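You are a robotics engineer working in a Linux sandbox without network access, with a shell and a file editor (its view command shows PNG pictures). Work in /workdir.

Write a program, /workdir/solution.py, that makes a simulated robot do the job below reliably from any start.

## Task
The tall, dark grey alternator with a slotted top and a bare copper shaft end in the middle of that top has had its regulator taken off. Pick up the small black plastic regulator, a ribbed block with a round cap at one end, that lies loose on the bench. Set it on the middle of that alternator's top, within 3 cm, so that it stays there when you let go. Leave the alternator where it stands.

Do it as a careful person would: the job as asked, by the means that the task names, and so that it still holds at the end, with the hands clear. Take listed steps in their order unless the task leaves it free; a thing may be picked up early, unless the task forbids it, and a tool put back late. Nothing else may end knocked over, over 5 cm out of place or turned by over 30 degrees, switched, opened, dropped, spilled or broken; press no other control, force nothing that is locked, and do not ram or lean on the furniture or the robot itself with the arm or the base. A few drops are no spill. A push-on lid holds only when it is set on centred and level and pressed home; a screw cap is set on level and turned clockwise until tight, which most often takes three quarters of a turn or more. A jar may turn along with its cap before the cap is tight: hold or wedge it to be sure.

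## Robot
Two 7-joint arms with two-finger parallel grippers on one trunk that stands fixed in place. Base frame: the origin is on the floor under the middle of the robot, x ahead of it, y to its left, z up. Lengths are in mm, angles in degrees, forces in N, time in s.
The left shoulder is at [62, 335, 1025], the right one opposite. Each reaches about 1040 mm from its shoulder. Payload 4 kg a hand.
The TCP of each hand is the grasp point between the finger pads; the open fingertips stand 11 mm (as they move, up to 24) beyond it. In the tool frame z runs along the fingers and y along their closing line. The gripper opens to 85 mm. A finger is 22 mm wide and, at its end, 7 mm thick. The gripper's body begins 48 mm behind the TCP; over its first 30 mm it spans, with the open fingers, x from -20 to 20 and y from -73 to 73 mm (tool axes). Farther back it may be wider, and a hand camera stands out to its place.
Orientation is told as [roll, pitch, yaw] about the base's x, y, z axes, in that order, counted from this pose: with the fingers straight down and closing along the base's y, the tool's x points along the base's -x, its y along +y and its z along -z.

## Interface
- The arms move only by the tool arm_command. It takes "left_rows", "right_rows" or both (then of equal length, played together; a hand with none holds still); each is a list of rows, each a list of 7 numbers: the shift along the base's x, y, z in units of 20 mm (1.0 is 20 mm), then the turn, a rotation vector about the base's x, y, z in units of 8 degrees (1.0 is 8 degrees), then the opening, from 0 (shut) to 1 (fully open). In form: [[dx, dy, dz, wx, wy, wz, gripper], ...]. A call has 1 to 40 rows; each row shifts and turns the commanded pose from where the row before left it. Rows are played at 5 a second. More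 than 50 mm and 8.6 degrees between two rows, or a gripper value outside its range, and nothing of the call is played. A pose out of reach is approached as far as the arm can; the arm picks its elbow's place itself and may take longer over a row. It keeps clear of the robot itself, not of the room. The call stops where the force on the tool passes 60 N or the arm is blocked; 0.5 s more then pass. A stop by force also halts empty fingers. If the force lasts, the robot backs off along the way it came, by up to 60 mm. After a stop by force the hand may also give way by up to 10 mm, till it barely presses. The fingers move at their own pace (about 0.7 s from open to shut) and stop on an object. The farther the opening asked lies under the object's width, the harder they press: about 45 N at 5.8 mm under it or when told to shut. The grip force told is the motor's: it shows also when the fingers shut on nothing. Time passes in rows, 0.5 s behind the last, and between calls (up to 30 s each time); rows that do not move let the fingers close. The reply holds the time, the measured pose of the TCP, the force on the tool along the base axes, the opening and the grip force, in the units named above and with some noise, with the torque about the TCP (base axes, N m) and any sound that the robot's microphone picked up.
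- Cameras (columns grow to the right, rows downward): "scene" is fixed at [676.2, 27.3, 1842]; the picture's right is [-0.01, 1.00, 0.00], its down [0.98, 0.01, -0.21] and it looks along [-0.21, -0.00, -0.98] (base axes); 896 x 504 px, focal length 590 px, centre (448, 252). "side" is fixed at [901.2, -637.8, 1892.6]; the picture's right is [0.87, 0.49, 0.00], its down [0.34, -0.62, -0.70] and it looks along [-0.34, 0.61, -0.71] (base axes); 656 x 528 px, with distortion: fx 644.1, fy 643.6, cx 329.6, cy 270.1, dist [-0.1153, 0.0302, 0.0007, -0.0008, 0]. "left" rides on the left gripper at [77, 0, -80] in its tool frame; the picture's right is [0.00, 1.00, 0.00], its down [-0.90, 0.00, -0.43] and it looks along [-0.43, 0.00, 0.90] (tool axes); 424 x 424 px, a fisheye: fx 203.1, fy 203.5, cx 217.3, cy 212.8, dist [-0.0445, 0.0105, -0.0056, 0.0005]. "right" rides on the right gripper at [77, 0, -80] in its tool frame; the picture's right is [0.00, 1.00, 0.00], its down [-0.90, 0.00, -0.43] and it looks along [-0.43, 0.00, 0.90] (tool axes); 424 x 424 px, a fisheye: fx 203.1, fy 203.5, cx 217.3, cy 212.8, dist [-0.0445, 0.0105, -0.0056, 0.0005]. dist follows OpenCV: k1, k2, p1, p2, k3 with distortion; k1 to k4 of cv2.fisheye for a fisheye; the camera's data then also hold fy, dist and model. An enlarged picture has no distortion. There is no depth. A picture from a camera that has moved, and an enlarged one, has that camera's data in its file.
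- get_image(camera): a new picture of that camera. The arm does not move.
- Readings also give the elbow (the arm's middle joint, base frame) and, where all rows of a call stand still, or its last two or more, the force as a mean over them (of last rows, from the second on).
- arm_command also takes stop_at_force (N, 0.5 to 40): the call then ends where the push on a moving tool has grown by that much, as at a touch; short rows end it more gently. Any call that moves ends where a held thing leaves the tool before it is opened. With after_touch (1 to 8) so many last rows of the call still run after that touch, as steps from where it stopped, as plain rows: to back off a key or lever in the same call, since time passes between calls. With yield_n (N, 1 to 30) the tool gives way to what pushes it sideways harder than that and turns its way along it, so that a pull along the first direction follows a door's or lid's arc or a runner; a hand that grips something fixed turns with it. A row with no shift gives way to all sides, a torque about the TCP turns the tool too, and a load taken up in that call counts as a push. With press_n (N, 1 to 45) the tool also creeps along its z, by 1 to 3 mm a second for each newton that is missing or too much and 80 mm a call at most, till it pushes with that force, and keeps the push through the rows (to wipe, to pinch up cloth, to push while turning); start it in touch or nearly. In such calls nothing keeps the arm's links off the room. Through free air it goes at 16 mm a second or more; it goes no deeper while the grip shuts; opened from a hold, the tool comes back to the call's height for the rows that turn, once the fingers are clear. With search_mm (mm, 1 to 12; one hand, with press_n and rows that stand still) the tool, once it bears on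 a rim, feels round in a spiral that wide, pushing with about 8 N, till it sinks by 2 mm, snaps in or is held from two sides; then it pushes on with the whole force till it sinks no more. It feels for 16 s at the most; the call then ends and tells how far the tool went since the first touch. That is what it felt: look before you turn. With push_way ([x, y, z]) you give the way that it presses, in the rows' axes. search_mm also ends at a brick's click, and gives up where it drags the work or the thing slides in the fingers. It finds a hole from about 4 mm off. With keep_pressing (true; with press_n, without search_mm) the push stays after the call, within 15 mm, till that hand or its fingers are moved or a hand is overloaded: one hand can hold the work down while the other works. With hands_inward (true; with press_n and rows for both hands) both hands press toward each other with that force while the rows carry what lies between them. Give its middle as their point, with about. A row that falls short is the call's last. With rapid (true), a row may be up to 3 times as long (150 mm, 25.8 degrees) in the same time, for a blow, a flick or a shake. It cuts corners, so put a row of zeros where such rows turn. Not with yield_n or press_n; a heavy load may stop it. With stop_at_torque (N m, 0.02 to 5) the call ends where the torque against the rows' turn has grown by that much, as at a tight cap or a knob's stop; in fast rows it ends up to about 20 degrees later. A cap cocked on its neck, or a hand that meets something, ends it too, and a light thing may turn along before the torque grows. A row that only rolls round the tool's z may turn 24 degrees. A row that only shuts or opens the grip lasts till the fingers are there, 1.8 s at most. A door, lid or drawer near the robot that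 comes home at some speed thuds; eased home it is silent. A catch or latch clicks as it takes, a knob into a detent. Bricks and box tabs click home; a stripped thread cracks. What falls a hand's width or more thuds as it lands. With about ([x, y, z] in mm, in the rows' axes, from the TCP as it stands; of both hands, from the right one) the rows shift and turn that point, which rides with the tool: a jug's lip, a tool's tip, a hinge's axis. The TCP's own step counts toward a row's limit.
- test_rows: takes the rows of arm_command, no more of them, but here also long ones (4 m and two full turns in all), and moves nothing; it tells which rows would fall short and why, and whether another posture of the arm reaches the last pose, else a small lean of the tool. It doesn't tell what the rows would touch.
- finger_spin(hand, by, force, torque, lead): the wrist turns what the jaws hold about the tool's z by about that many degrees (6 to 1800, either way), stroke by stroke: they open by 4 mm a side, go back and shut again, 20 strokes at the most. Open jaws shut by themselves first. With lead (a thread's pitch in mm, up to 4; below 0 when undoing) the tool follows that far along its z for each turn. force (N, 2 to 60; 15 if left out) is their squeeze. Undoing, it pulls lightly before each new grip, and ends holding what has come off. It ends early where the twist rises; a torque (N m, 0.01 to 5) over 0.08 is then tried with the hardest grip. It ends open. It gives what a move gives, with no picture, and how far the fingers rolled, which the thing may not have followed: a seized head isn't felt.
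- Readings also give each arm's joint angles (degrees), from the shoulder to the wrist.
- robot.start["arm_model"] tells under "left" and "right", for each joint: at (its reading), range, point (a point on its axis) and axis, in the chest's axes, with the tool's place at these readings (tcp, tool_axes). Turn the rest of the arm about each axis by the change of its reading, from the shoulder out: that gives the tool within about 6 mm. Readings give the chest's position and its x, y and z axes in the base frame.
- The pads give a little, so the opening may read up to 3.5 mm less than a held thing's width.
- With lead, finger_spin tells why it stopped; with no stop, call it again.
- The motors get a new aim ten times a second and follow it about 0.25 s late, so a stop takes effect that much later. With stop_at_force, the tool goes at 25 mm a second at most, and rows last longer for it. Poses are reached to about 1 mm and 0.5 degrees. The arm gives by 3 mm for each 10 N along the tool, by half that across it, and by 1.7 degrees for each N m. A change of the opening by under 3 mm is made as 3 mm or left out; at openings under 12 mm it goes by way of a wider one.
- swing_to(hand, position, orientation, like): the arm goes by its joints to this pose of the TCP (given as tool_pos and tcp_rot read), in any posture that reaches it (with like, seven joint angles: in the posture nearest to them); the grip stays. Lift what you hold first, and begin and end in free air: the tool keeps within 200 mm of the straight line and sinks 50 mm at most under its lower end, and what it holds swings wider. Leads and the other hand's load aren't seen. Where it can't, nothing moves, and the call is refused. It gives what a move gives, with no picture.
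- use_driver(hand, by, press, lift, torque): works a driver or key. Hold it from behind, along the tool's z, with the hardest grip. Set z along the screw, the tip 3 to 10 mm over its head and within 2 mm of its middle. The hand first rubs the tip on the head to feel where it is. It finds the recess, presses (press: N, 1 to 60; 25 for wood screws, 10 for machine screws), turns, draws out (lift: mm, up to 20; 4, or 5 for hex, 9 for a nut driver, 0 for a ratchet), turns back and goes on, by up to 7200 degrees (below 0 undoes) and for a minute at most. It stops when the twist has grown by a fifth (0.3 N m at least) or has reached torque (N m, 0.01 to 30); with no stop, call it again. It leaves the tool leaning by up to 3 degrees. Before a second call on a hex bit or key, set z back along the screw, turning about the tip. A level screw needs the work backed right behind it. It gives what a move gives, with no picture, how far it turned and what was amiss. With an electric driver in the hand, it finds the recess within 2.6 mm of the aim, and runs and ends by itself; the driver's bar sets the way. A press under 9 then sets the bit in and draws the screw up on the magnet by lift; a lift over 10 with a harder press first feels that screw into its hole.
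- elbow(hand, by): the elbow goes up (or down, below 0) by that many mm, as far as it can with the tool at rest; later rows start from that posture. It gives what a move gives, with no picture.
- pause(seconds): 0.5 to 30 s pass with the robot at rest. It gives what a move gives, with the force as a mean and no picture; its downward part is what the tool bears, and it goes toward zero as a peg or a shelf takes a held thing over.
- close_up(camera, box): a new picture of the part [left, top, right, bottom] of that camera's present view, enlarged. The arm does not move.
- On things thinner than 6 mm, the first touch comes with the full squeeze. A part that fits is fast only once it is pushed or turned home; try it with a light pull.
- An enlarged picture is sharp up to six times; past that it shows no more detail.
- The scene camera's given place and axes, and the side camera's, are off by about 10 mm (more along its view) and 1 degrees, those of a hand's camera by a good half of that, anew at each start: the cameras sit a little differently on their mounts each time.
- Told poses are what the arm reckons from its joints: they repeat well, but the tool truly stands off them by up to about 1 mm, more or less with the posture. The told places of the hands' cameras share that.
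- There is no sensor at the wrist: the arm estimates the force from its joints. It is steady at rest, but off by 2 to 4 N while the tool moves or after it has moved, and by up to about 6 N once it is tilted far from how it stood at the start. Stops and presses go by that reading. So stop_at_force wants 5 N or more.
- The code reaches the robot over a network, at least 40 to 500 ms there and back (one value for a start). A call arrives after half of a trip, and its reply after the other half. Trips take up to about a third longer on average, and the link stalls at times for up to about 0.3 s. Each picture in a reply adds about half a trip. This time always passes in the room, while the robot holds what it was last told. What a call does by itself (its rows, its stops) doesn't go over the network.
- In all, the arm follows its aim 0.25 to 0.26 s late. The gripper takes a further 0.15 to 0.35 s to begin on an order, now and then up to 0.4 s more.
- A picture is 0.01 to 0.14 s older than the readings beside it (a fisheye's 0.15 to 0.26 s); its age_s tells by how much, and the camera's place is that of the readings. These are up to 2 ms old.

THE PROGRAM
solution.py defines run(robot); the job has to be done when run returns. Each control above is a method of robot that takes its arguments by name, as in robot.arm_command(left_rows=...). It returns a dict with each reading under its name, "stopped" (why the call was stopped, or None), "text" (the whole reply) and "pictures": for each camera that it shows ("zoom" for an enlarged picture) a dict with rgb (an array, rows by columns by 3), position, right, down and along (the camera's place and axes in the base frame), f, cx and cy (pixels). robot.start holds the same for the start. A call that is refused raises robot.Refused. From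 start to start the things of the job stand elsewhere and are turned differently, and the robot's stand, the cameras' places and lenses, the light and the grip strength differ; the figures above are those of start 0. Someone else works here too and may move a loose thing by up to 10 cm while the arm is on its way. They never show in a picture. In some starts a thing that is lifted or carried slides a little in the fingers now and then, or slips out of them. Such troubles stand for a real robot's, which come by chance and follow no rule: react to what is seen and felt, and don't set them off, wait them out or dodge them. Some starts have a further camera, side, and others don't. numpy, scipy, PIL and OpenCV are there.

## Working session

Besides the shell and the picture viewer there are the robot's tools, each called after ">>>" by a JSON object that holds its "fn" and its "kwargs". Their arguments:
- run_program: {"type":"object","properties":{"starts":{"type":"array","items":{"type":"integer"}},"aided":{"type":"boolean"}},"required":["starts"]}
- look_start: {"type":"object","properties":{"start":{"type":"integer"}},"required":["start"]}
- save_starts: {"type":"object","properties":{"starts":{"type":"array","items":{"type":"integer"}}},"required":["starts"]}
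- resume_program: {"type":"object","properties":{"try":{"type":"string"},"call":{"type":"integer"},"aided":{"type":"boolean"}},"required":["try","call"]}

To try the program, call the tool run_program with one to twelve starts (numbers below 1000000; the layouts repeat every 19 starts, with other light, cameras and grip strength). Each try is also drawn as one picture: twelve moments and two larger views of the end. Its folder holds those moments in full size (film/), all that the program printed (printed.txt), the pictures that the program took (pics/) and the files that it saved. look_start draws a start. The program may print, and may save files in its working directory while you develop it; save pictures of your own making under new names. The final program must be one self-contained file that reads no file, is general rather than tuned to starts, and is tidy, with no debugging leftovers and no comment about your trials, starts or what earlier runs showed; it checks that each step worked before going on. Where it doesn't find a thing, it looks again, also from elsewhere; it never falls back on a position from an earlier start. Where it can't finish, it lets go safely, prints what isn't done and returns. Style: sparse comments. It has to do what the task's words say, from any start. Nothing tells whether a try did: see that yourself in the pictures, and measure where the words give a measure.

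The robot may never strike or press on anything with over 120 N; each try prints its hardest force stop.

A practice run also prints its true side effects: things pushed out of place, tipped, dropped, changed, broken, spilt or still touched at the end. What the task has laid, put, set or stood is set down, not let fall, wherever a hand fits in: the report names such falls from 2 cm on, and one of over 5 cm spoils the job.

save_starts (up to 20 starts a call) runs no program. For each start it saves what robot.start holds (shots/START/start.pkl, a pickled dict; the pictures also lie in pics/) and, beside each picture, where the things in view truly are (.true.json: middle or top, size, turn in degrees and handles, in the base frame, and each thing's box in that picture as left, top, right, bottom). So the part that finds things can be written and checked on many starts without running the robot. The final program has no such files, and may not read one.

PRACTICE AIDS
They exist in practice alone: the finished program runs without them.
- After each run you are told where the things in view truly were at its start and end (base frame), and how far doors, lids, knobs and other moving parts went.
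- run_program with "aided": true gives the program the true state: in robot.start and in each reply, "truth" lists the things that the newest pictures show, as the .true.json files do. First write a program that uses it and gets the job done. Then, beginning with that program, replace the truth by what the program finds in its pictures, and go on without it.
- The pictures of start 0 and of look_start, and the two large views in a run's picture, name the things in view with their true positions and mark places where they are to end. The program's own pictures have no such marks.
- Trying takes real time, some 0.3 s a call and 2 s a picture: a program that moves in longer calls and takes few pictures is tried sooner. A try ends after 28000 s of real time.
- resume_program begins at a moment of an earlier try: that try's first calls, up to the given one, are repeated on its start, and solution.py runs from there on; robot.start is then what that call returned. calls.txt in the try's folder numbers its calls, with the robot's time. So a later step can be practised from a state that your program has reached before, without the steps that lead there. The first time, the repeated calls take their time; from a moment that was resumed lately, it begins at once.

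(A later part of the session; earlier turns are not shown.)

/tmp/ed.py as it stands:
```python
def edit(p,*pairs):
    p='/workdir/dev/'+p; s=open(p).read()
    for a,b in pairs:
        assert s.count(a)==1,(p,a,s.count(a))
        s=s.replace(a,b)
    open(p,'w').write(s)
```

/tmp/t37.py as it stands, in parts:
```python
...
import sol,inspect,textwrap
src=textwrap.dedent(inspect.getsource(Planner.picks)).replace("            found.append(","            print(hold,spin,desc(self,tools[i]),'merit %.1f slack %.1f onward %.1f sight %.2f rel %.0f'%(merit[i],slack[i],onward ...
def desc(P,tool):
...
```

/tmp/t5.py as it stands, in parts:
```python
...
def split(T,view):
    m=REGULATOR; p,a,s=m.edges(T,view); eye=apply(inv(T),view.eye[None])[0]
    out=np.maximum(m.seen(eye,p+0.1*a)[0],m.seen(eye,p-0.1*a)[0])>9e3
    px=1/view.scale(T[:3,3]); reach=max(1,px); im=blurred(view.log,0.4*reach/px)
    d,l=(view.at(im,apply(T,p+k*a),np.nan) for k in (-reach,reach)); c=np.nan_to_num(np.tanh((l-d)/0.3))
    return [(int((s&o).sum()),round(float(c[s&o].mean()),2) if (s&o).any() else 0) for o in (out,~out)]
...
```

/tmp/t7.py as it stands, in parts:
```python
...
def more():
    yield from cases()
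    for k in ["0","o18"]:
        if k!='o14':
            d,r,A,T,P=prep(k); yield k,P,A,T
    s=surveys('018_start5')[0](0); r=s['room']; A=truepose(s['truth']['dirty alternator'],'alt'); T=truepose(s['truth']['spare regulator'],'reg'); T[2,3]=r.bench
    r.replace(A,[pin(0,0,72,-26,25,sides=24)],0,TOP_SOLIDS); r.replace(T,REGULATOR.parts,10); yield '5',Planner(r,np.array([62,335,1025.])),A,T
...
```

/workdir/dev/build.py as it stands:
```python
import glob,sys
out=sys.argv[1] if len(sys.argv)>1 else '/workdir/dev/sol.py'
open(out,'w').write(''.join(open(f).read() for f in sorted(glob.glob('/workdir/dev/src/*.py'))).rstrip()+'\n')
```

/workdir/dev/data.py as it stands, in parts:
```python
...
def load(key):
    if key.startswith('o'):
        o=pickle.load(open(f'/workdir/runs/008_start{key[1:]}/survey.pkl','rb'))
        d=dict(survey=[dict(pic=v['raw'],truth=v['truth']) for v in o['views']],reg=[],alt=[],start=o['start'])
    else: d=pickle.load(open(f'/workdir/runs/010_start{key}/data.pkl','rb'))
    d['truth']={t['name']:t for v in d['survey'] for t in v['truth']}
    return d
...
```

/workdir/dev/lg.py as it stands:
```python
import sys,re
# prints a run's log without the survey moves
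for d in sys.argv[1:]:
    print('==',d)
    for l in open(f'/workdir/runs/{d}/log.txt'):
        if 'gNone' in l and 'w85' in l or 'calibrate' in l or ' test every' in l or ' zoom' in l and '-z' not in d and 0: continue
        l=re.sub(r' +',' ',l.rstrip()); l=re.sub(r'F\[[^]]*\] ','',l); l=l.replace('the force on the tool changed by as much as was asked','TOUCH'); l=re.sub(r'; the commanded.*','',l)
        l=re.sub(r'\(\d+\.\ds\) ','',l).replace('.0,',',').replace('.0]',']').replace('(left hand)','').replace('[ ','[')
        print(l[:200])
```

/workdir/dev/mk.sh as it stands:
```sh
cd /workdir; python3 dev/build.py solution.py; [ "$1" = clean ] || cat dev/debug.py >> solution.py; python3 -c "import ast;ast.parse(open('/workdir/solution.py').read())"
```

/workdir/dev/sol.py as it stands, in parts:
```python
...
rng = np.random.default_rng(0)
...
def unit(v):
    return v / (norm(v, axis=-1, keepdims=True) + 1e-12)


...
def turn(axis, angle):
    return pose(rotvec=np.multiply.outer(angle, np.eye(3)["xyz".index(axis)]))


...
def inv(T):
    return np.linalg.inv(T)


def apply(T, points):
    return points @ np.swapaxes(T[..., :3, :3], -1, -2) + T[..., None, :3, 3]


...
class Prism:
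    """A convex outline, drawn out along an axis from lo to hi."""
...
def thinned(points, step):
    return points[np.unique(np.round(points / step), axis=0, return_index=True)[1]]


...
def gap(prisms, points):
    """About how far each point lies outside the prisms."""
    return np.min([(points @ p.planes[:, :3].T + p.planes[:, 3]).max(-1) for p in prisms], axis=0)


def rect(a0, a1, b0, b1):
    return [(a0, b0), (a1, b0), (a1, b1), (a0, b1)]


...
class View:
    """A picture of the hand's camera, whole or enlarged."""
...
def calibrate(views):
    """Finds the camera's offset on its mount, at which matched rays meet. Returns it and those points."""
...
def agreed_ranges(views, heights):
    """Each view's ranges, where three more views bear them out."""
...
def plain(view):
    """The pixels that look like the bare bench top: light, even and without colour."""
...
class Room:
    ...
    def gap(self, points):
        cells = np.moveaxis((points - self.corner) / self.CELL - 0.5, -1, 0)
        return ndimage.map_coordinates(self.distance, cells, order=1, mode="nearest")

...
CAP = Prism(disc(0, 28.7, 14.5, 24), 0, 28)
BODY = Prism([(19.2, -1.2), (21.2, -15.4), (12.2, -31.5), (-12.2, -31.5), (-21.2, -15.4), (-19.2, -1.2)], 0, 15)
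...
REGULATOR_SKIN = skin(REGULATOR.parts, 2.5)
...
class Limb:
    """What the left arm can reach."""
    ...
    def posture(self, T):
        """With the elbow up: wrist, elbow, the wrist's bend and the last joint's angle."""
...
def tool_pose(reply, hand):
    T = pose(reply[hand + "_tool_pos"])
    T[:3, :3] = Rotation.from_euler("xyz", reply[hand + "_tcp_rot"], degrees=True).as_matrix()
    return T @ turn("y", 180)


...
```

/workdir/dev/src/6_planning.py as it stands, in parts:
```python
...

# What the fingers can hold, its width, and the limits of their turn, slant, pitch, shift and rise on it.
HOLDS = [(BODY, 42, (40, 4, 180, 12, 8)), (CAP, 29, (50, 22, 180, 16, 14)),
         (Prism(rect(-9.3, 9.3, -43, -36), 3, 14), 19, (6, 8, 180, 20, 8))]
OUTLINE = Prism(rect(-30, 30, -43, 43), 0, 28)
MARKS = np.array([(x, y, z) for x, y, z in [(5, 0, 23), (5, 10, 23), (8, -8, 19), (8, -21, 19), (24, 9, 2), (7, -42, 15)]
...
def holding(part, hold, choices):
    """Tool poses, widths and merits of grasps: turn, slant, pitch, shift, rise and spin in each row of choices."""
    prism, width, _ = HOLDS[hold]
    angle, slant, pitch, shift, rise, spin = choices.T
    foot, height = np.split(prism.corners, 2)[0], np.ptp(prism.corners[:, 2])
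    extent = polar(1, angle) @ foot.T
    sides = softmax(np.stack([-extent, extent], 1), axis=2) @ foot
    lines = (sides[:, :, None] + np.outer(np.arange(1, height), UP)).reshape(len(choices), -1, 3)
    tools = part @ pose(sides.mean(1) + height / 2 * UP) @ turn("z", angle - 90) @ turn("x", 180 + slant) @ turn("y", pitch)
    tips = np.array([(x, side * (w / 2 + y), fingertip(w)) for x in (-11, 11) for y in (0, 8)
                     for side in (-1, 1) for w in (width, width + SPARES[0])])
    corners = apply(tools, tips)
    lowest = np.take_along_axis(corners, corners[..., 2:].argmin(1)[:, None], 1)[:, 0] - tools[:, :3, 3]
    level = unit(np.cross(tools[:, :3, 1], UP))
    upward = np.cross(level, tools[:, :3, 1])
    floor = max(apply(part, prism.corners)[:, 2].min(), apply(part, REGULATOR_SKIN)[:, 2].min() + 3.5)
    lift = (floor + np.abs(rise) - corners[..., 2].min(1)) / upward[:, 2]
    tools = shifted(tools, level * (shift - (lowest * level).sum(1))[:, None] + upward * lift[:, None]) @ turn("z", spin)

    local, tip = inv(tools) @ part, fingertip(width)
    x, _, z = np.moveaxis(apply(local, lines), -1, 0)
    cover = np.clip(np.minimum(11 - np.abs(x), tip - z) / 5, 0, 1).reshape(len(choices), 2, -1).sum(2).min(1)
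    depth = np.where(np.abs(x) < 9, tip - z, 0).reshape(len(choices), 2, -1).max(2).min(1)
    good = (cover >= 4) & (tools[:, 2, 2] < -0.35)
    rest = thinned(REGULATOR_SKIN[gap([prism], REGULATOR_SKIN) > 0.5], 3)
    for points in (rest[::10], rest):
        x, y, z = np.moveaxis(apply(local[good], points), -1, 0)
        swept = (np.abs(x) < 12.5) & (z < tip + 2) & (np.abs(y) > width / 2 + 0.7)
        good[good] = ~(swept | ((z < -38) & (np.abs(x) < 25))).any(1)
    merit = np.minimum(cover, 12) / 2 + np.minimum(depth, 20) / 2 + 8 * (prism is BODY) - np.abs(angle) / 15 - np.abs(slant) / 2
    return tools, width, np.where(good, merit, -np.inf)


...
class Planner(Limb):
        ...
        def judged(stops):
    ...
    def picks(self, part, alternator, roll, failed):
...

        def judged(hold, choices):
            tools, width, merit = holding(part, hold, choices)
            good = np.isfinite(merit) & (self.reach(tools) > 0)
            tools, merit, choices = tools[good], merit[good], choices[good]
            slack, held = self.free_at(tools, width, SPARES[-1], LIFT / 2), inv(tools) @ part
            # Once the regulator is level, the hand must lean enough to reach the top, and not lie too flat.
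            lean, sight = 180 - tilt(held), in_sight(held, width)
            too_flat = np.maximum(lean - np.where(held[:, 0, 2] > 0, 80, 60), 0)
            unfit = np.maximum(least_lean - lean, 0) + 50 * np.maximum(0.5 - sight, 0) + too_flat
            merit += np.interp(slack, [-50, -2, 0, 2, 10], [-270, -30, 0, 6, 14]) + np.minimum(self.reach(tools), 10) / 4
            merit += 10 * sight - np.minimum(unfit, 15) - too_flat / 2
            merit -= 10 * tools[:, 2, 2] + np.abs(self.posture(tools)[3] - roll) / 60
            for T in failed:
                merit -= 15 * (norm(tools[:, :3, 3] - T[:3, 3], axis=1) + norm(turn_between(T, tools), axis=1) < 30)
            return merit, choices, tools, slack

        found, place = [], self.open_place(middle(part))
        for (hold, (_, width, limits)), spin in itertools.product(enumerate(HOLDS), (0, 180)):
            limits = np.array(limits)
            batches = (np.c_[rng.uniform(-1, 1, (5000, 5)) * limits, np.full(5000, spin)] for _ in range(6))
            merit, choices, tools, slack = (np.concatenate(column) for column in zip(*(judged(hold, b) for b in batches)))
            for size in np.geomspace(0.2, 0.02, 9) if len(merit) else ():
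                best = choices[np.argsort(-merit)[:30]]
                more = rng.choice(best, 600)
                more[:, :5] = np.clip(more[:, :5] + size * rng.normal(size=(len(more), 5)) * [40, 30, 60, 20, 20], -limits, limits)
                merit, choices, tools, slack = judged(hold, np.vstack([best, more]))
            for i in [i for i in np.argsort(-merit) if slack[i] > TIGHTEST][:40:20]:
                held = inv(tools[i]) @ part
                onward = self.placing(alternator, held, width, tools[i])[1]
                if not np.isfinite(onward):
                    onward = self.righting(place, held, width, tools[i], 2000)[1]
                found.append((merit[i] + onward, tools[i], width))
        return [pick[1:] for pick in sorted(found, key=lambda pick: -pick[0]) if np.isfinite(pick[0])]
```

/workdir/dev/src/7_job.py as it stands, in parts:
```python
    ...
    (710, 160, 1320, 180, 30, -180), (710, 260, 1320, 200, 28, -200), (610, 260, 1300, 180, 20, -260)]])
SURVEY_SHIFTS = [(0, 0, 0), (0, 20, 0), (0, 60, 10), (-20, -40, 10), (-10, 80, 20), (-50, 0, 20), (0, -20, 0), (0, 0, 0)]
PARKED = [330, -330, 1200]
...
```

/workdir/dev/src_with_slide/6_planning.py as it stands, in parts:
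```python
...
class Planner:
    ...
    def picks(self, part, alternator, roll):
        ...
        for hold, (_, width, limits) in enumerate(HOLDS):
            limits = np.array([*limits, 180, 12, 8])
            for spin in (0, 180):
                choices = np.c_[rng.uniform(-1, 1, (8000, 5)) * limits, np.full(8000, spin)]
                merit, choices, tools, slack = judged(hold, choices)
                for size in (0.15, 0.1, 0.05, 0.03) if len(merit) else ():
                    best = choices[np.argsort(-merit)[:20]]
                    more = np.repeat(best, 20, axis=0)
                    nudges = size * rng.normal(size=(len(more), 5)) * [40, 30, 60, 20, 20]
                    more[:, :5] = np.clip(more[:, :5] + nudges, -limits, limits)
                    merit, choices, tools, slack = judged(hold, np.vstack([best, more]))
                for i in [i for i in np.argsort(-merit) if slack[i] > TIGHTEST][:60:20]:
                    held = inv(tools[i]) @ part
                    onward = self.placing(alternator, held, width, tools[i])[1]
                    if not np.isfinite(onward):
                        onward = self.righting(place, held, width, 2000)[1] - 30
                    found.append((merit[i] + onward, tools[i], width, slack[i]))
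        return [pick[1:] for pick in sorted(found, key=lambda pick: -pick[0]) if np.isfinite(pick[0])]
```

```bash
cd /workdir; PYTHONPATH=/tmp python3 - <<'E'
from ed import edit
edit('src/6_planning.py',
('''# What the fingers can hold, its width, and the limits of their turn, slant, pitch, shift and rise on it.
HOLDS = [(BODY, 42, (40, 4, 180, 12, 8)), (CAP, 29, (50, 22, 180, 16, 14)),
         (Prism(rect(-9.3, 9.3, -43, -36), 3, 14), 19, (6, 8, 180, 20, 8))]
''','''# What the fingers can hold, its axes, its width along x, and the limits of their turn, slant, pitch, shift and rise.
HOLDS = [(BODY, np.eye(4), 42, (40, 4, 180, 12, 8)), (CAP, np.eye(4), 29, (50, 22, 180, 16, 14)),
         (Prism(rect(-9.3, 9.3, -43, -36), 3, 14), np.eye(4), 19, (6, 8, 180, 20, 8)),
         (Prism(rect(0, 28, 18, 39), -10, 10), turn("y", -90), 28, (2, 2, 180, 8, 12)),
         (Prism(rect(0, 19.2, -22, -6), -10, 10), turn("y", -90), 19, (2, 2, 180, 14, 12))]
'''),
('''    """Tool poses, widths and merits of grasps: turn, slant, pitch, shift, rise and spin in each row of choices."""
    prism, width, _ = HOLDS[hold]
''','''    """Tool poses and merits of grasps: turn, slant, pitch, shift, rise and spin in each row of choices."""
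    prism, axes, width, _ = hold
    part, shell = part @ axes, apply(inv(axes), REGULATOR_SKIN)
'''),
('apply(part, REGULATOR_SKIN)[:, 2].min() + 3.5','apply(part, shell)[:, 2].min() + 3.5'),
('thinned(REGULATOR_SKIN[gap([prism], REGULATOR_SKIN) > 0.5], 3)','thinned(shell[gap([prism], shell) > 0.5], 3)'),
('''    merit = np.minimum(cover, 12) / 2 + np.minimum(depth, 20) / 2 + 8 * (prism is BODY) - np.abs(angle) / 15 - np.abs(slant) / 2
    return tools, width, np.where(good, merit, -np.inf)
''','''    merit = (np.minimum(cover, 12) + np.minimum(depth, 20) - np.abs(slant)) / 2 - np.abs(angle) / 15 + 8 * (prism is BODY)
    return tools, np.where(good, merit, -np.inf)
'''),
('''        def judged(hold, choices):
            tools, width, merit = holding(part, hold, choices)
''','''        def judged(choices):
            tools, merit = holding(part, hold, choices)
'''),
('''        for (hold, (_, width, limits)), spin in itertools.product(enumerate(HOLDS), (0, 180)):
            limits = np.array(limits)
''','''        for hold, spin in itertools.product(HOLDS, (0, 180)):
            width, limits = hold[2], np.array(hold[3])
'''),
('zip(*(judged(hold, b) for b in batches)))','zip(*map(judged, batches)))'),
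('''                more[:, :5] = np.clip(more[:, :5] + size * rng.normal(size=(len(more), 5)) * [40, 30, 60, 20, 20], -limits, limits)
                merit, choices, tools, slack = judged(hold, np.vstack([best, more]))
''','''                nudges = size * rng.normal(size=(len(more), 5)) * [40, 30, 60, 20, 20]
                more[:, :5] = np.clip(more[:, :5] + nudges, -limits, limits)
                merit, choices, tools, slack = judged(np.vstack([best, more]))
'''))
edit('src/7_job.py',
('''SURVEY_SHIFTS = [(0, 0, 0), (0, 20, 0), (0, 60, 10), (-20, -40, 10), (-10, 80, 20), (-50, 0, 20), (0, -20, 0), (0, 0, 0)]''',
'''SURVEY_SHIFTS = 2 * [(0, 0, 0), (0, 20, 0), (0, 60, 10), (-20, -40, 10), (-10, 80, 20), (-50, 0, 20)]'''))
E
sed -i "s/print(hold,spin,desc/print(width,spin,desc/; s/holding(part,hold,choices\[i:i+1\])\[2\]/holding(part,hold,choices[i:i+1])[1]/; s/print('   ',hold,spin/print('   ',width,spin/" /tmp/t37.py; python3 /tmp/t37.py
```

```text
1 [[ -0.18   0.96   0.21 577.23]
 [  0.98   0.18   0.04 100.18]
 [ -0.     0.22  -0.98 905.23]
 [  0.     0.     0.     1.  ]]
    42 0 617 3.4462899244758836
42 0 [566.  97. 917.] lean 15 az 2 low roll -26 merit -16.1 slack 2.3 onward -41.9 sight 0.30 rel 152 [14.52] [  5.   0. 152.  -4.   7.   0.]
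42 0 [565.  97. 917.] lean 15 az 3 low roll -27 merit -16.4 slack 2.4 onward -41.5 sight 0.30 rel 152 [14.14] [  5.   0. 152.  -3.   8.   0.]
    42 180 623 3.3294004476997605
42 180 [565.  98. 917.] lean 22 az 7 flip roll 153 merit -26.6 slack 2.0 onward -55.8 sight 0.27 rel 145 [14.51] [  3.   0. 145.  -1.   8. 180.]
42 180 [567.  98. 917.] lean 21 az 5 flip roll 153 merit -26.9 slack 2.3 onward -49.7 sight 0.27 rel 146 [14.25] [  4.  -0. 146.  -3.  -7. 180.]
    29 0 278 4.371917724609375
29 0 [594. 100. 922.] lean 59 az 200 flip roll -137 merit -34.3 slack 2.2 onward -inf sight 0.18 rel 134 [2.87] [  -6.   -6. -134.    0.   14.    0.]
29 0 [594.  99. 922.] lean 58 az 201 flip roll -135 merit -34.5 slack 2.8 onward -inf sight 0.18 rel 134 [2.08] [  -7.   -7. -134.    0.   14.    0.]
    29 180 495 3.140510082244873
29 180 [595. 100. 923.] lean 52 az 199 low roll 53 merit -25.9 slack 2.0 onward -50.2 sight 0.30 rel 140 [3.79] [  -5.   -5. -140.    1.   14.  180.]
29 180 [596. 100. 923.] lean 52 az 201 low roll 54 merit -26.2 slack 2.4 onward -inf sight 0.30 rel 140 [2.94] [  -7.   -6. -140.    1.  -14.  180.]
    19 0 0 None
    19 180 212 -3.4749388098716736
19 180 [535.  93. 911.] lean 7 az 4 flip roll 149 merit -86.4 slack -3.5 onward -56.2 sight 0.25 rel 161 [5.24] [  3.   0. 161.  -2.  -1. 180.]
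19 180 [535.  92. 911.] lean 5 az 0 flip roll 147 merit -87.4 slack -3.5 onward -52.4 sight 0.25 rel 162 [4.92] [  3.  -0. 162.  -3.  -1. 180.]
    28 0 0 None
    28 180 0 None
    19 0 0 None
    19 180 0 None
3 [[ -0.17  -0.42   0.89 587.26]
 [  0.31   0.83   0.46  92.27]
 [ -0.93   0.36  -0.01 907.58]
 [  0.     0.     0.     1.  ]]
    42 0 0 None
    42 180 0 None
    29 0 0 None
    29 180 0 None
    19 0 0 None
    19 180 0 None
    28 0 280 0.74310302734375
28 0 [586. 125. 940.] lean 44 az 116 flip roll 113 merit -6.5 slack -0.2 onward -13.0 sight 0.30 rel 90 [6.49] [-0. -0. 65. -6. 10.  0.]
28 0 [588. 123. 940.] lean 33 az 115 flip roll 86 merit -10.2 slack -0.5 onward -11.9 sight 0.30 rel 89 [6.71] [-0. -1. 54. -4. -9.  0.]
    28 180 253 0.7434673309326172
28 180 [587. 122. 942.] lean 32 az 118 low roll -96 merit -0.0 slack 0.6 onward -13.3 sight 0.30 rel 91 [4.86] [ -0.   2.  53.  -3.  11. 180.]
28 180 [587. 123. 943.] lean 34 az 118 low roll -91 merit -0.6 slack 0.5 onward -13.8 sight 0.30 rel 91 [4.62] [ -0.   2.  55.  -3.  12. 180.]
    19 0 268 17.119976043701172
19 0 [606.  78. 915.] lean 1 az 48 flip roll 38 merit 21.7 slack 14.3 onward -21.6 sight 0.20 rel 90 [15.03] [ 0. -0. 21.  3. -1.  0.]
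19 0 [605.  78. 916.] lean 6 az 111 flip roll 41 merit 20.7 slack 16.3 onward -23.2 sight 0.20 rel 90 [14.21] [ 0. -0. 27.  1.  0.  0.]
    19 180 263 17.22748374938965
19 180 [605.  78. 915.] lean 1 az 32 low roll -142 merit 23.6 slack 14.3 onward -22.6 sight 0.30 rel 90 [14.98] [ -0.  -0.  21.   3.   1. 180.]
19 180 [605.  78. 916.] lean 2 az 92 low roll -140 merit 22.6 slack 14.9 onward -22.8 sight 0.27 rel 90 [14.25] [ -1.   0.  23.   3.   1. 180.]
```

```bash
cd /workdir; sh dev/mk.sh
```

```text
(no output)
```

>>> {"fn": "resume_program", "kwargs": {"try": "033_start84", "call": 144, "aided": true}}

```text
start 84: the program ran to its end; ended at 922 s after 159 calls; force stops 0; side effects: none; picture: runs/034_start84/film.png
truly, at the start (base frame, mm): spare regulator middle [661.0, 76.0, 894.0], turned -86.0 degrees; dirty alternator middle [625.0, -108.0, 956.0], turned -78.0 degrees; red test probe middle [534.0, 1.0, 885.0], turned -22.0 degrees; black test probe middle [569.0, -61.0, 885.0], turned -26.0 degrees; cross bit middle [563.0, 260.0, 890.0], turned -103.0 degrees; cross bit middle [563.0, 274.0, 890.0], turned -105.0 degrees; red tool tin middle [571.0, 262.0, 892.0], turned -19.0 degrees; red test lead middle [501.0, 35.0, 831.0]; flat bit middle [602.0, 246.0, 890.0], turned -114.0 degrees; wrench socket middle [737.0, 113.0, 1070.0], turned to 0.0 degrees (shut 0.0, open 360.0); multimeter dial middle [653.0, 162.0, 915.0], turned to 0.0 degrees (shut -100.0, open 100.0); flat bit middle [601.0, 257.0, 890.0], turned -117.0 degrees; red tin lid middle [591.0, 319.0, 892.0], turned to 180.0 degrees (shut 0.0, open 180.0); digital multimeter middle [662.0, 163.0, 901.0], turned -86.0 degrees; yellow hold button middle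 [678.0, 184.0, 912.0], slid to -0.0 (shut 0.0, open 2.0); black test lead middle [501.0, 4.0, 806.0]
truly, at the end (base frame, mm): spare regulator middle [629.0, 63.0, 894.0], turned -11.0 degrees; dirty alternator middle [625.0, -108.0, 956.0], turned -78.0 degrees; wrench socket middle [737.0, 113.0, 1070.0], turned to 0.0 degrees (shut 0.0, open 360.0); red spray button middle [727.0, 334.0, 1079.0], slid to -0.0 (shut 0.0, open 2.0); cordless impact wrench middle [769.0, -7.0, 1013.0], turned 105.0 degrees; multimeter dial middle [653.0, 162.0, 915.0], turned to 0.0 degrees (shut -100.0, open 100.0); penetrating oil can middle [747.0, 323.0, 974.0], turned -111.0 degrees; yellow hold button middle [678.0, 184.0, 912.0], slid to -0.0 (shut 0.0, open 2.0); digital multimeter middle [663.0, 163.0, 901.0], turned -87.0 degrees; flat bit middle [602.0, 246.0, 890.0], turned -114.0 degrees; flat bit middle [601.0, 257.0, 890.0], turned -117.0 degrees; cross bit middle [563.0, 260.0, 890.0], turned -103.0 degrees; red tool tin middle [571.0, 262.0, 892.0], turned -19.0 degrees; cross bit middle [563.0, 274.0, 890.0], turned -105.0 degrees; red tin lid middle [591.0, 319.0, 892.0], turned to 180.0 degrees (shut 0.0, open 180.0); battery release button middle [761.0, 24.0, 914.0], slid to -0.0 (shut 0.0, open 2.0)
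truly, parts that move: wrench socket turns from 0 (shut) to 360 (open) degrees: 0 at the start, 0 to 0 on the way, 0 at the end; multimeter dial turns from -100 (shut) to 100 (open) degrees: 0 at the start, 0 to 0 on the way, 0 at the end; red tin lid turns from 0 (shut) to 180 (open) degrees: 180 at the start, 180 to 180 on the way, 180 at the end; yellow hold button slides from 0 (shut) to 2 (open) mm: -0 at the start, -0 to -0 on the way, -0 at the end; wrench trigger slides from 0 (shut) to 7 (open) mm: -0 at the start, -0 to -0 on the way, -0 at the end; battery release button slides from 0 (shut) to 2 (open) mm: -0 at the start, -0 to -0 on the way, -0 at the end; red spray button slides from 0 (shut) to 2 (open) mm: -0 at the start, -0 to -0 on the way, -0 at the end
Not yet: the regulator had to be set down for a new grasp.
Not yet: the regulator slipped from the fingers.
Not yet: there is no free way for the hand.
Not yet: there is no free way for the hand.
Not yet: there is no free way for the hand.
Not yet: there is no free way for the hand.
Not yet: there is no free way for the hand.
Not yet: there is no free way for the hand.
Not yet: there is no free way for the hand.
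Not yet: there is no free way for the hand.
Not yet: there is no free way for the hand.
Not yet: there is no free way for the hand.
Not done: the regulator is not known to rest on the middle of the alternator.
```

```bash
cd /workdir; python3 dev/lg.py 034_start84 | grep -v 'zoom\|elbow' | grep -v 'g15.*w85\| [13]v score\|gNone.*w84' | awk '!/15rows/ || /stopped/' | cut -c1-200
```

```text
== 034_start84
 find_alternator bench 881.3 [626.1 -107.8 1024.8] rpy [-0. -0. 12.] true [625, -108, 956]
 likely_places [569.7 -348.8 891.5]/167 [599.4 103.4 890.7]/168
 route 30 poses left 60.0
 identify #41 1 views none true [[599, 99, 905], 117, 90]
 route 48 poses left 13.6
 route 37 poses left 24.8
 identify #52 2 views score 0.67 0.15 [599.4 98.9 906.3] tilt 90 true [[599, 99, 905], 117, 90]
 picks 10
 w19 [605.1 78.1 916. ] lean 2 az 110 flip roll 39 slack 14.3 open 41
 w19 [604.9 78.5 914.8] lean 4 az 114 flip roll 40 slack 16.5 open 41
 w19 [604.9 78.2 913.4] lean 0 az 172 low roll -142 slack 17.6 open 41
 route 25 poses left 11.7
#54 566.2s 6rows gNone [579.9 210.1 1227.8] lean 12 az 179 flip q567 [9, 102, 24] w41.2 | reg [599, 99, 905] yaw 117.0 tilt 90
#56 579.1s 10rows g15 [604.6 80.5 970.2] lean 2 az 107 flip q567 [11, 78, 32] w41.2 | reg [599, 99, 905] yaw 117.0 tilt 90
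#59 587.6s 4rows g10 [605.5 78.3 915.8] lean 3 az 98 flip q567 [12, 71, 32] w41.2 | reg [599, 99, 905] yaw 117.0 tilt 90
#62 596.2s 6rows gNone [605.1 77.9 916.2] lean 3 az 99 flip q567 [11, 71, 32] w15.2 | reg [601, 99, 905] yaw 118.0 tilt 90
#63 602.0s 7rows g12 [605.3 77.6 1044.7] lean 3 az 99 flip q567 [10, 92, 33] w15.2 | reg [601, 99, 1034] yaw 118.0 tilt 90
 seat none
 righting [605.1 34.5 921.9] lean 60 az 151 flip merit -16 tilt 39
 route 84 poses left 24.5
#69 626.9s 9rows g15 [605.5 34.7 958.4] lean 60 az 151 flip q567 [-172, 33, -127] w15.2 | reg [626, 49, 947] yaw -12.0 tilt 40
#71 632.7s 9rows g5 [606.2 34.3 922. ] lean 61 az 151 flip q567 [-171, 41, -132] w15.2 | reg [627, 49, 911] yaw -11.0 tilt 39 stopped in row 8 : TOUCH
#72 635.7s 6rows gNone [605.2 33.7 921.1] lean 60 az 151 flip q567 [-170, 40, -132] w29.2 | reg [621, 49, 908] yaw -8.0 tilt 30
#73 638.6s 3rows g15 [563.4 57.2 949. ] lean 60 az 151 flip q567 [-170, 40, -131] w29.2 | reg [626, 59, 894] yaw -17.0 tilt 0
>> Not yet: the regulator had to be set down for a new grasp.
 route 113 poses left 6.9
#83 673.6s 8rows g15 [624.2 -38.9 1225.8] lean 28 az 170 low q567 [-155, -95, -28] w29.2 | reg [626, 59, 894] yaw -17.0 tilt 0
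 find_alternator bench 862.7 [626. -108.1 1025. ] rpy [-0. -0. 12.1] true [625, -108, 956]
 likely_places [626.8 62.3 873.3]/168 [572.5 -364.9 872.5]/167
 new_lumps [625.4 59.9 888.5]/8 [494.1 82.9 875.5]/8 [638.9 -93.7 1004.6]/3
 route 38 poses left -8.9
#126 764.9s 8rows g15 [666. 90.1 1211.6] lean 30 az 161 flip q567 [-143, -80, 162] w84.9 | reg [626, 59, 894] yaw -17.0 tilt 0
 route 11 poses left -11.1
#130 774.8s 11rows g15 [622. -13.9 1220.2] lean 29 az 168 flip q567 [-90, -105, 175] w84.9 | reg [626, 59, 894] yaw -17.0 tilt 0
 identify #133 2 views score 0.82 0.74 [626.2 59.4 894.9] tilt 1 true [[626, 59, 894], -17, 0]
 picks 12
 w29 [634.6 89.5 910.7] lean 26 az 90 flip roll 92 slack 10.0 open 51
 w29 [634.3 86.8 912.2] lean 26 az 87 flip roll 96 slack 9.9 open 51
 w42 [623.9 49.9 910.2] lean 34 az 101 flip roll 89 slack 8.4 open 64
 route 58 poses left -7.7
#134 test left hand would fall short: row 18, 19, 20, 21, 22, 23, 24, 25, 26, 27, 28, 29 (row 18: joint 6, 7 at its end (1 is at the shoulder); short by 6.0 mm and 1.0 degrees; another posture of the 
 route 61 poses left -7.2
#135 test left hand would fall short: row 21, 22, 23, 24, 25, 26, 27, 28, 29, 30, 31 (row 21: joint 6, 7 at its end (1 is at the shoulder); short by 8.0 mm and 2.0 degrees; another posture of the arm 
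 route 76 poses left -7.8
#136 test left hand would fall short: row 23, 24, 27, 29, 31, 32, 34, 36, 37, 38 (row 23: joint 6, 7 at its end (1 is at the shoulder); short by 21.0 mm and 1.0 degrees; another posture of the arm rea
 route 47 poses left -7.9
#137 test left hand would fall short: row 20, 21, 22, 23, 24 (row 20: joint 6, 7 at its end (1 is at the shoulder); short by 6.0 mm and 1.0 degrees; another posture of the arm reaches the last pose)
 route 58 poses left -8.2
#139 821.5s 6rows gNone [621.9 -13.8 1220.7] lean 29 az 169 flip q567 [-90, -105, 175] w50.8 | reg [626, 59, 894] yaw -17.0 tilt 0
#144 854.6s 13rows g15 [633.2 99.9 963.8] lean 18 az 87 low q567 [-156, -75, 75] w50.8 | reg [626, 59, 894] yaw -17.0 tilt 0
#148 865.6s 4rows g10 [632.3 83.6 913. ] lean 17 az 84 low q567 [-159, -69, 76] w50.8 | reg [626, 59, 894] yaw -17.0 tilt 0
#152 876.0s 6rows gNone [632.1 83.8 913.5] lean 17 az 84 low q567 [-170, -67, 83] w29.7 | reg [626, 59, 895] yaw -17.0 tilt 1
#153 877.7s 2rows g12 [633.4 84. 939.3] lean 17 az 85 low q567 [-165, -72, 79] w22.8 | reg [629, 63, 894] yaw -11.0 tilt 0
>> Not yet: the regulator slipped from the fingers.
#155 879.4s 5rows gNone [632.4 83.7 938.6] lean 17 az 85 low q567 [-170, -71, 82] w0.0 | reg [629, 63, 894] yaw -11.0 tilt 0 stopped in row 1 : the held thing left the tool
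 route 75 poses left -9.6
>> Not yet: there is no free way for the hand.
 route 108 poses left -9.6
>> Not yet: there is no free way for the hand.
 route 110 poses left -9.6
>> Not yet: there is no free way for the hand.
 route 86 poses left -9.6
>> Not yet: there is no free way for the hand.
 route 95 poses left -9.6
>> Not yet: there is no free way for the hand.
 route 75 poses left -9.6
>> Not yet: there is no free way for the hand.
 route 85 poses left -9.6
>> Not yet: there is no free way for the hand.
 route 88 poses left -9.6
>> Not yet: there is no free way for the hand.
 route 79 poses left -9.6
>> Not yet: there is no free way for the hand.
 route 103 poses left -9.6
>> Not yet: there is no free way for the hand.
 route 28 poses left 4.4
#158 921.8s 13rows g15 [624.2 183.7 1220.9] lean 20 az 181 flip q567 [-149, -94, 72] w0.0 | reg [629, 63, 894] yaw -11.0 tilt 0
>> Not done: the regulator is not known to rest on the middle of the alternator.
peak ['VmHWM:\t 485104 kB']
```

```bash
cd /workdir; grep -E '^#(6[3-9]|7[0-9]|8[0-9]|9[0-9]|1[01][0-9]|12[0-3]) ' runs/034_start84/log.txt | sed 's/F\[.*//' | cut -c1-130; head -3 runs/034_start84/calls.txt; grep -c . runs/034_start84/calls.txt; cat > /tmp/t38.py <<'E'
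import sys,glob; sys.path.insert(0,'/workdir/dev')
from data import *
for f in sorted(glob.glob('shots/*/start.pkl'))[:60]:
    s=pickle.load(open(f,'rb')); print(f.split('/')[1],np.round(s['left_joint angles']).astype(int).tolist(),end='; ')
print(s['arm_model']['left']['range'])
d=pickle.load(open('runs/034_start84/data.pkl','rb'))
L=Limb(np.add(d['start']["arm_model"]["left"]["point"][1], d['start']["chest position"]))
for n,(name,k,r) in enumerate(d['calls'][50:84],51):
    if name=='arm_command':
        T=tool_pose(r,'left'); w,e,b,ro=L.posture(T); fore=unit(w-e); nn=unit(np.cross(e-L.shoulder,fore)); z=T[:3,2]
        print(n,np.round(r['left_joint angles'][4:]),'model',np.round([np.degrees(np.arctan2(z@nn,z@np.cross(nn,fore))),b,ro]),'elbow off',(r['left_elbow']-e).round())
E
python3 /tmp/t38.py
```

```text
#63 602.0s 7rows g12 [ 605.3   77.6 1044.7] lean 3 az 99 flip q567 [10, 92, 33] 
#64 609.1s 15rows g15 [ 599.5   78.2 1050.6] lean 17 az 81 low q567 [-9, 85, -12] 
#65 612.7s 15rows g15 [ 596.    77.9 1053.9] lean 32 az 93 low q567 [-28, 72, -52] 
#66 616.4s 15rows g15 [ 596.7   76.2 1049.4] lean 44 az 108 low q567 [-49, 56, -88] 
#67 620.0s 15rows g15 [ 598.8   74.5 1043.3] lean 53 az 123 low q567 [-74, 40, -119] 
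#68 623.7s 15rows g15 [601.9  48.7 990.1] lean 59 az 141 flip q567 [-140, 28, -116] 
#69 626.9s 9rows g15 [605.5  34.7 958.4] lean 60 az 151 flip q567 [-172, 33, -127] 
#70 630.6s 15rows g5 [604.9  35.4 928.7] lean 60 az 150 flip q567 [-168, 38, -133] 
#71 632.7s 9rows g5 [606.2  34.3 922. ] lean 61 az 151 flip q567 [-171, 41, -132] 
#72 635.7s 6rows gNone [605.2  33.7 921.1] lean 60 az 151 flip q567 [-170, 40, -132] 
#73 638.6s 3rows g15 [563.4  57.2 949. ] lean 60 az 151 flip q567 [-170, 40, -131] 
#74 646.8s 15rows g15 [ 563.5   39.5 1010.9] lean 60 az 159 flip q567 [-165, 23, -134] 
#75 elbow 20 -> [113.9, 162.0, 1406.9]
#76 651.8s 15rows g15 [ 564.1   21.7 1071.2] lean 58 az 166 low q567 [-153, 1, -135] 
#77 elbow 26 -> [53.9, 151.1, 1406.0]
#78 656.4s 15rows g15 [ 569.4    7.8 1112.5] lean 54 az 173 low q567 [-149, -22, -122] 
#79 660.1s 15rows g15 [ 580.3    0.3 1135.6] lean 49 az 178 low q567 [-155, -39, -99] 
#80 663.8s 15rows g15 [ 590.2   -9.4 1159.7] lean 43 az 180 low q567 [-161, -54, -75] 
#81 667.4s 15rows g15 [ 600.3  -18.4 1181.7] lean 36 az 180 low q567 [-161, -69, -57] 
#82 671.1s 15rows g15 [ 609.9  -27.1 1204.5] lean 30 az 175 low q567 [-159, -82, -38] 
#83 673.6s 8rows g15 [ 624.2  -38.9 1225.8] lean 28 az 170 low q567 [-155, -95, -28] 
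#84 677.3s 15rows gNone [ 624.2  -33.3 1226.4] lean 28 az 170 flip q567 [-145, -96, 60] 
#85 681.2s 15rows gNone [ 624.2  -29.8 1226. ] lean 28 az 170 flip q567 [-139, -95, 149] 
#86 684.5s 15rows gNone [ 622.9  -26.2 1224.6] lean 28 az 170 flip q567 [-85, -107, 175] 
#89 686.9s 15rows gNone [ 621.3  -25.9 1223.3] lean 28 az 170 flip q567 [-86, -107, 175] 
#92 689.2s 15rows gNone [ 620.5  -19.4 1223.6] lean 29 az 169 flip q567 [-80, -108, 175] 
#95 691.4s 15rows gNone [ 620.3  -17.1 1222.4] lean 29 az 169 flip q567 [-86, -106, 175] 
#98 693.6s 13rows gNone [ 619.6  -16.5 1222.4] lean 29 az 169 flip q567 [-86, -106, 175] 
#101 695.9s 10rows gNone [ 620.7  -14.9 1221.4] lean 29 az 169 flip q567 [-83, -108, 175] 
#104 699.1s 8rows gNone [ 590.6  148.6 1225.8] lean 18 az 160 flip q567 [-98, -117, 175] 
#107 702.3s 6rows gNone [ 630.7   -8.7 1211.6] lean 32 az 150 flip q567 [-99, -95, 151] 
#108 elbow 97 -> [259.9, 272.3, 1389.9]
#111 708.4s 4rows gNone [ 665.    89.6 1212.8] lean 30 az 160 flip q567 [-145, -79, 163] 
#114 711.6s 6rows gNone [ 683.7  179.7 1211.7] lean 30 az 180 flip q567 [-143, -80, 149] 
#117 715.4s 9rows gNone [ 694.5  245.9 1215.1] lean 28 az 200 flip q567 [-140, -91, 119] 
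#120 719.3s 9rows gNone [ 624.2  204.4 1219.5] lean 20 az 180 flip q567 [-156, -93, 76] 
#123 754.2s 15rows g15 [ 642.3  207.2 1224.4] lean 25 az 167 flip q567 [-154, -84, 129] 
1 3.0 s arm_command
2 5.5 s arm_command
3 6.5 s arm_command
303
0 [24, 0, -3, 68, 0, 111, 153]; 1 [24, 1, -5, 71, 0, 108, 151]; 10 [29, 0, 0, 82, 0, 99, 151]; 11 [32, 2, 1, 79, 0, 99, 149]; 12 [32, 3, 1, 78, 0, 99, 148]; 13 [33, 4, 1, 77, 0, 99, 148]; 14 [29, 5, -4, 70, 0, 105, 147]; 15 [38, -1, 11, 70, 0, 111, 153]; 16 [23, 1, -7, 80, 0, 99, 150]; 17 [25, 1, -5, 81, 0, 98, 150]; 18 [26, 4, -8, 77, 1, 99, 147]; 19 [43, -1, 16, 72, 0, 109, 153]; 2 [28, 3, -4, 78, 0, 99, 148]; 200 [34, -1, 6, 78, 0, 103, 152]; 201 [30, 4, -2, 73, 0, 103, 148]; 202 [28, 7, -7, 67, 1, 106, 146]; 203 [29, -1, 0, 82, 0, 98, 152]; 204 [30, 2, 0, 80, 0, 99, 150]; 205 [41, 0, 14, 72, 0, 108, 152]; 206 [31, 4, -1, 72, 0, 104, 148]; 207 [30, 3, -2, 78, 0, 99, 149]; 208 [20, 3, -11, 70, 1, 107, 149]; 209 [34, 3, 3, 72, 0, 105, 149]; 210 [28, 6, -7, 74, 1, 99, 145]; 211 [28, 0, -1, 81, 0, 99, 151]; 212 [26, 2, -5, 80, 0, 99, 150]; 213 [-32, 12, -63, 74, 11, 100, 152]; 214 [24, 1, -6, 80, 0, 99, 150]; 215 [-17, 8, -39, 75, 5, 99, 159]; 216 [30, -2, 3, 78, 0, 104, 153]; 217 [34, 8, -3, 72, 0, 99, 144]; 218 [27, 6, -8, 71, 1, 103, 146]; 219 [30, 0, 1, 77, 0, 102, 151]; 3 [29, 2, -1, 75, 0, 103, 150]; 4 [28, 6, -7, 75, 1, 99, 146]; 5 [21, 1, -9, 80, 0, 99, 150]; 6 [-5, 6, -24, 75, 3, 99, 161]; 7 [22, 1, -8, 80, 0, 99, 150]; 8 [29, 7, -6, 74, 1, 99, 145]; 9 [29, 4, -3, 78, 0, 99, 148]; [[-175.0, 175.0], [-126.0, 126.0], [-175.0, 175.0], [2.0, 145.0], [-175.0, 175.0], [-117.0, 117.0], [-175.0, 175.0]]
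51 [  9. 102.  24.] model [  3. 102.  26.] elbow off [ 5. 17. -2.]
54 [  9. 102.  24.] model [  3. 102.  26.] elbow off [ 5. 17. -2.]
55 [ 9. 86. 28.] model [ 1. 86. 32.] elbow off [12. 27. -3.]
56 [11. 78. 32.] model [-2. 78. 39.] elbow off [20. 40. -6.]
57 [11. 78. 32.] model [-2. 78. 39.] elbow off [20. 40. -6.]
59 [12. 71. 32.] model [-2. 70. 40.] elbow off [21. 43. -7.]
60 [12. 71. 32.] model [-2. 70. 40.] elbow off [21. 43. -7.]
62 [11. 71. 32.] model [-2. 70. 40.] elbow off [21. 43. -7.]
63 [10. 92. 33.] model [-2. 91. 39.] elbow off [17. 33. -5.]
64 [ -9.  85. -12.] model [-17.  86.  -8.] elbow off [ 9. 28. -4.]
65 [-28.  72. -52.] model [-32.  73. -51.] elbow off [ 2. 18. -2.]
66 [-49.  56. -88.] model [-50.  56. -87.] elbow off [ 0.  7. -1.]
67 [ -74.   40. -119.] model [ -75.   39. -119.] elbow off [-0.  4. -1.]
68 [-140.   28. -116.] model [-141.   28. -115.] elbow off [ 1.  4. -1.]
69 [-172.   33. -127.] model [-179.   33. -118.] elbow off [ -9. -16.  -1.]
70 [-168.   38. -133.] model [-178.   38. -119.] elbow off [-18. -37.  -3.]
71 [-171.   41. -132.] model [ 180.   41. -118.] elbow off [-21. -40.  -3.]
72 [-170.   40. -132.] model [ 179.   39. -118.] elbow off [-20. -39.  -3.]
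73 [-170.   40. -131.] model [ 179.   39. -118.] elbow off [-17. -33.  -2.]
74 [-165.   23. -134.] model [147.  28. -78.] elbow off [ -65. -101.  -20.]
76 [-153.    1. -135.] model [ 96.  26. -15.] elbow off [ -83. -108.  -26.]
78 [-149.  -22. -122.] model [64. 37. 31.] elbow off [-68. -75. -14.]
79 [-155.  -39.  -99.] model [48. 48. 64.] elbow off [-52. -54.  -9.]
80 [-161.  -54.  -75.] model [36. 59. 93.] elbow off [-36. -38.  -3.]
81 [-161.  -69.  -57.] model [ 26.  71. 119.] elbow off [-11. -13.   1.]
82 [-159.  -82.  -38.] model [ 17.  82. 143.] elbow off [ 8. 10. -0.]
83 [-155.  -95.  -28.] model [ 13.  94. 154.] elbow off [12. 14. -1.]
84 [-145.  -96.   60.] model [  13.   94. -115.] elbow off [21. 21. -4.]
```

```bash
cd /workdir; grep -n '673.6' runs/034_start84/calls.txt; cat > solution.py <<'E'
import numpy as np
def run(robot):
    s = robot.start
    q = s['left_joint angles']; print(q)
    like = [*q[:4], (q[4] + 360) % 360 - 180, -q[5], (q[6] + 360) % 360 - 180]
    for pos, rot in ((s['left_tool_pos'], s['left_tcp_rot']), ([560, 150, 1300], [0, -30, 0]), ([560, 150, 1300], [0, -60, 0]), ([450, 200, 1300], [0, 0, 0])):
        try:
            r = robot.swing_to(hand='left', position=pos, orientation=rot, like=like)
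            print(r['text'][:700])
            if r['left_joint angles'][5] > 0: break
        except robot.Refused as e:
            print('refused', e)
E
```

```text
228:228 673.6 s arm_command
```

>>> {"fn": "resume_program", "kwargs": {"try": "034_start84", "call": 228, "aided": true}}

```text
start 84: the program ran to its end; ended at 688 s after 1 calls; force stops 0; side effects: none; picture: runs/035_start84/film.png
truly, at the start (base frame, mm): spare regulator middle [661.0, 76.0, 894.0], turned -86.0 degrees; dirty alternator middle [625.0, -108.0, 956.0], turned -78.0 degrees; red test probe middle [534.0, 1.0, 885.0], turned -22.0 degrees; black test probe middle [569.0, -61.0, 885.0], turned -26.0 degrees; cross bit middle [563.0, 260.0, 890.0], turned -103.0 degrees; cross bit middle [563.0, 274.0, 890.0], turned -105.0 degrees; red tool tin middle [571.0, 262.0, 892.0], turned -19.0 degrees; red test lead middle [501.0, 35.0, 831.0]; flat bit middle [602.0, 246.0, 890.0], turned -114.0 degrees; wrench socket middle [737.0, 113.0, 1070.0], turned to 0.0 degrees (shut 0.0, open 360.0); multimeter dial middle [653.0, 162.0, 915.0], turned to 0.0 degrees (shut -100.0, open 100.0); flat bit middle [601.0, 257.0, 890.0], turned -117.0 degrees; red tin lid middle [591.0, 319.0, 892.0], turned to 180.0 degrees (shut 0.0, open 180.0); digital multimeter middle [662.0, 163.0, 901.0], turned -86.0 degrees; yellow hold button middle [678.0, 184.0, 912.0], slid to -0.0 (shut 0.0, open 2.0); black test lead middle [501.0, 4.0, 806.0]
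truly, at the end (base frame, mm): spare regulator middle [631.0, 55.0, 894.0], turned -18.0 degrees; dirty alternator middle [625.0, -108.0, 956.0], turned -78.0 degrees; cordless impact wrench middle [769.0, -7.0, 1013.0], turned 105.0 degrees; wrench socket middle [737.0, 113.0, 1070.0], turned to 0.0 degrees (shut 0.0, open 360.0); battery release button middle [761.0, 24.0, 914.0], slid to -0.0 (shut 0.0, open 2.0); black test probe middle [569.0, -61.0, 885.0], turned -26.0 degrees; red test probe middle [534.0, 1.0, 885.0], turned -22.0 degrees; wrench battery middle [774.0, -24.0, 901.0], turned 105.0 degrees; vented cover middle [739.0, -155.0, 891.0], turned -82.0 degrees; small nut middle [754.0, -90.0, 882.0], turned -90.0 degrees; multimeter dial middle [653.0, 162.0, 915.0], turned to 0.0 degrees (shut -100.0, open 100.0); yellow hold button middle [678.0, 184.0, 912.0], slid to -0.0 (shut 0.0, open 2.0); digital multimeter middle [663.0, 163.0, 901.0], turned -87.0 degrees; claw rotor middle [901.0, -93.0, 944.0], turned -120.0 degrees; hand impact driver middle [609.0, -364.0, 895.0], turned -75.0 degrees; red screwdriver middle [615.0, -441.0, 893.0], turned -74.0 degrees
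truly, parts that move: wrench socket turns from 0 (shut) to 360 (open) degrees: 0 at the start, 0 to 0 on the way, 0 at the end; multimeter dial turns from -100 (shut) to 100 (open) degrees: 0 at the start, 0 to 0 on the way, 0 at the end; red tin lid turns from 0 (shut) to 180 (open) degrees: 180 at the start, 180 to 180 on the way, 180 at the end; yellow hold button slides from 0 (shut) to 2 (open) mm: -0 at the start, -0 to -0 on the way, -0 at the end; battery release button slides from 0 (shut) to 2 (open) mm: -0 at the start, -0 to -0 on the way, -0 at the end; red spray button slides from 0 (shut) to 2 (open) mm: -0 at the start, -0 to -0 on the way, -0 at the end
[35.9, 40.7, -16.3, 20.0, -153.5, -95.5, -27.6]
clock: 687.6
left_tool_pos: [624.0, -38.0, 1228.6]
left_tcp_rot: [-0.5, -27.8, -10.1]
left_ft_force: [2.4, 0.1, -1.7]
left_moment: [-0.03, 0.13, -0.12]
left_grip_width: 29.2
left_grasp_force: 0.1
left_joint angles: [35.8, 40.2, -14.5, 20.9, 24.5, 94.9, 152.7]
left_elbow: [283.0, 175.8, 1346.8]
right_tool_pos: [330.2, -329.7, 1199.5]
right_tcp_rot: [0.0, 0.0, 0.0]
right_ft_force: [0.8, 1.1, 1.2]
right_moment: [-0.02, 0.01, -0.06]
right_grip_width: 85.1
right_grasp_force: 0.1
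right_joint angles: [34.1, -6.9, 28.9, 83.9, 3.4, 102.1, 175.3]
right_elbow: [24.0, -362.1, 1443.0]
chest position: [-0.0, 0.0, 1024.7]
chest axes: [[1.0, 0.0, 0.0], [0.0, 1.0, 0.0], [0.0, 0.0, 1.0]]
```

```bash
cd /workdir; sh dev/mk.sh; cat > /tmp/t39.py <<'E'
import sys,glob; sys.path.insert(0,'/workdir/dev')
from data import *
def sv(run,i):
    d=pickle.load(open(f'/workdir/runs/{run}/data.pkl','rb'))
    raw=[(n,r) for n,(name,k,r) in enumerate(d['calls']) if name=='get_image']
    return [View(r['pictures']['left'],d['calls'][n-1][2]['left_grip_width']) for n,r in raw[12*i:12*i+12]]
for run,i in (('034_start84',1),('034_start84',0),('032_start76',1),('033_start83',0)):
    views=sv(run,i); m,pts=calibrate(views); h=pts[:,2]
    lowest = np.percentile(h[h > np.median(h) - 200], 5); print(run,i,len(h),np.percentile(h,[1,3,5,10,20,50]).round(),lowest)
    measured = agreed_ranges(views, np.arange(lowest - 20, lowest + 280, 4.0))
    clouds = [v.eye.astype("f4") + v.rays * r[..., None] for v, r in zip(views, measured)]
    masks = [plain(v) for v in views]
    even = np.vstack([c[(m > 0) & np.isfinite(r)] for c, m, r in zip(clouds, masks, measured)])
    print(np.histogram(even[:,2],np.arange(852,930,4))[0])
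E
python3 /tmp/t39.py; grep -h "find_alternator" runs/02[4-9]*/log.txt runs/03*/log.txt | sed 's/.*bench //' | cut -d' ' -f1 | sort -n | tr '\n' ' '
```

```text
034_start84 1 2178 [871. 879. 881. 883. 895. 951.] 880.7109214922609
[   0    0 6800 1103  644 1906 6017 8363 4076 3285 2191 1562 1229 1399 1834 1908  632  400  444]
034_start84 0 2573 [875. 881. 882. 888. 899. 932.] 882.5896152761948
[    0     0     0   175   148   711  9289 23155 10087  7722  3574  1977  2008  3170  4078  2611  1496   717   603]
032_start76 1 3571 [867. 878. 880. 883. 885. 911.] 880.533552686008
[    0     0     8    37   242  1089  6658 27248 25970  8979  5175  2107  2566  3247  3045  4287  1405  1149   730]
033_start83 0 3809 [859. 875. 877. 879. 881. 907.] 877.4776230393622
[    0   148    24    48   549  2358 26916 36485 11945  7532  4898  2217  2607  3125  4969  2987  1769  1138   954]
862.7 879.8 880.0 880.1 880.2 880.3 880.3 880.4 880.4 880.5 880.5 880.6 880.6 880.6 880.6 880.6 880.6 880.6 880.7 880.7 880.7 880.7 880.8 880.9 880.9 881.0 881.0 881.0 881.1 881.1 881.1 881.2 881.2 881.2 881.3 881.3 881.3 881.3 881.5 881.5 881.6 881.7 881.8 881.8 881.8 881.8 881.8 881.8 881.9 882.0 882.1 882.1 882.4 882.5 882.6 882.8 883.0 883.3 884.1 
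```

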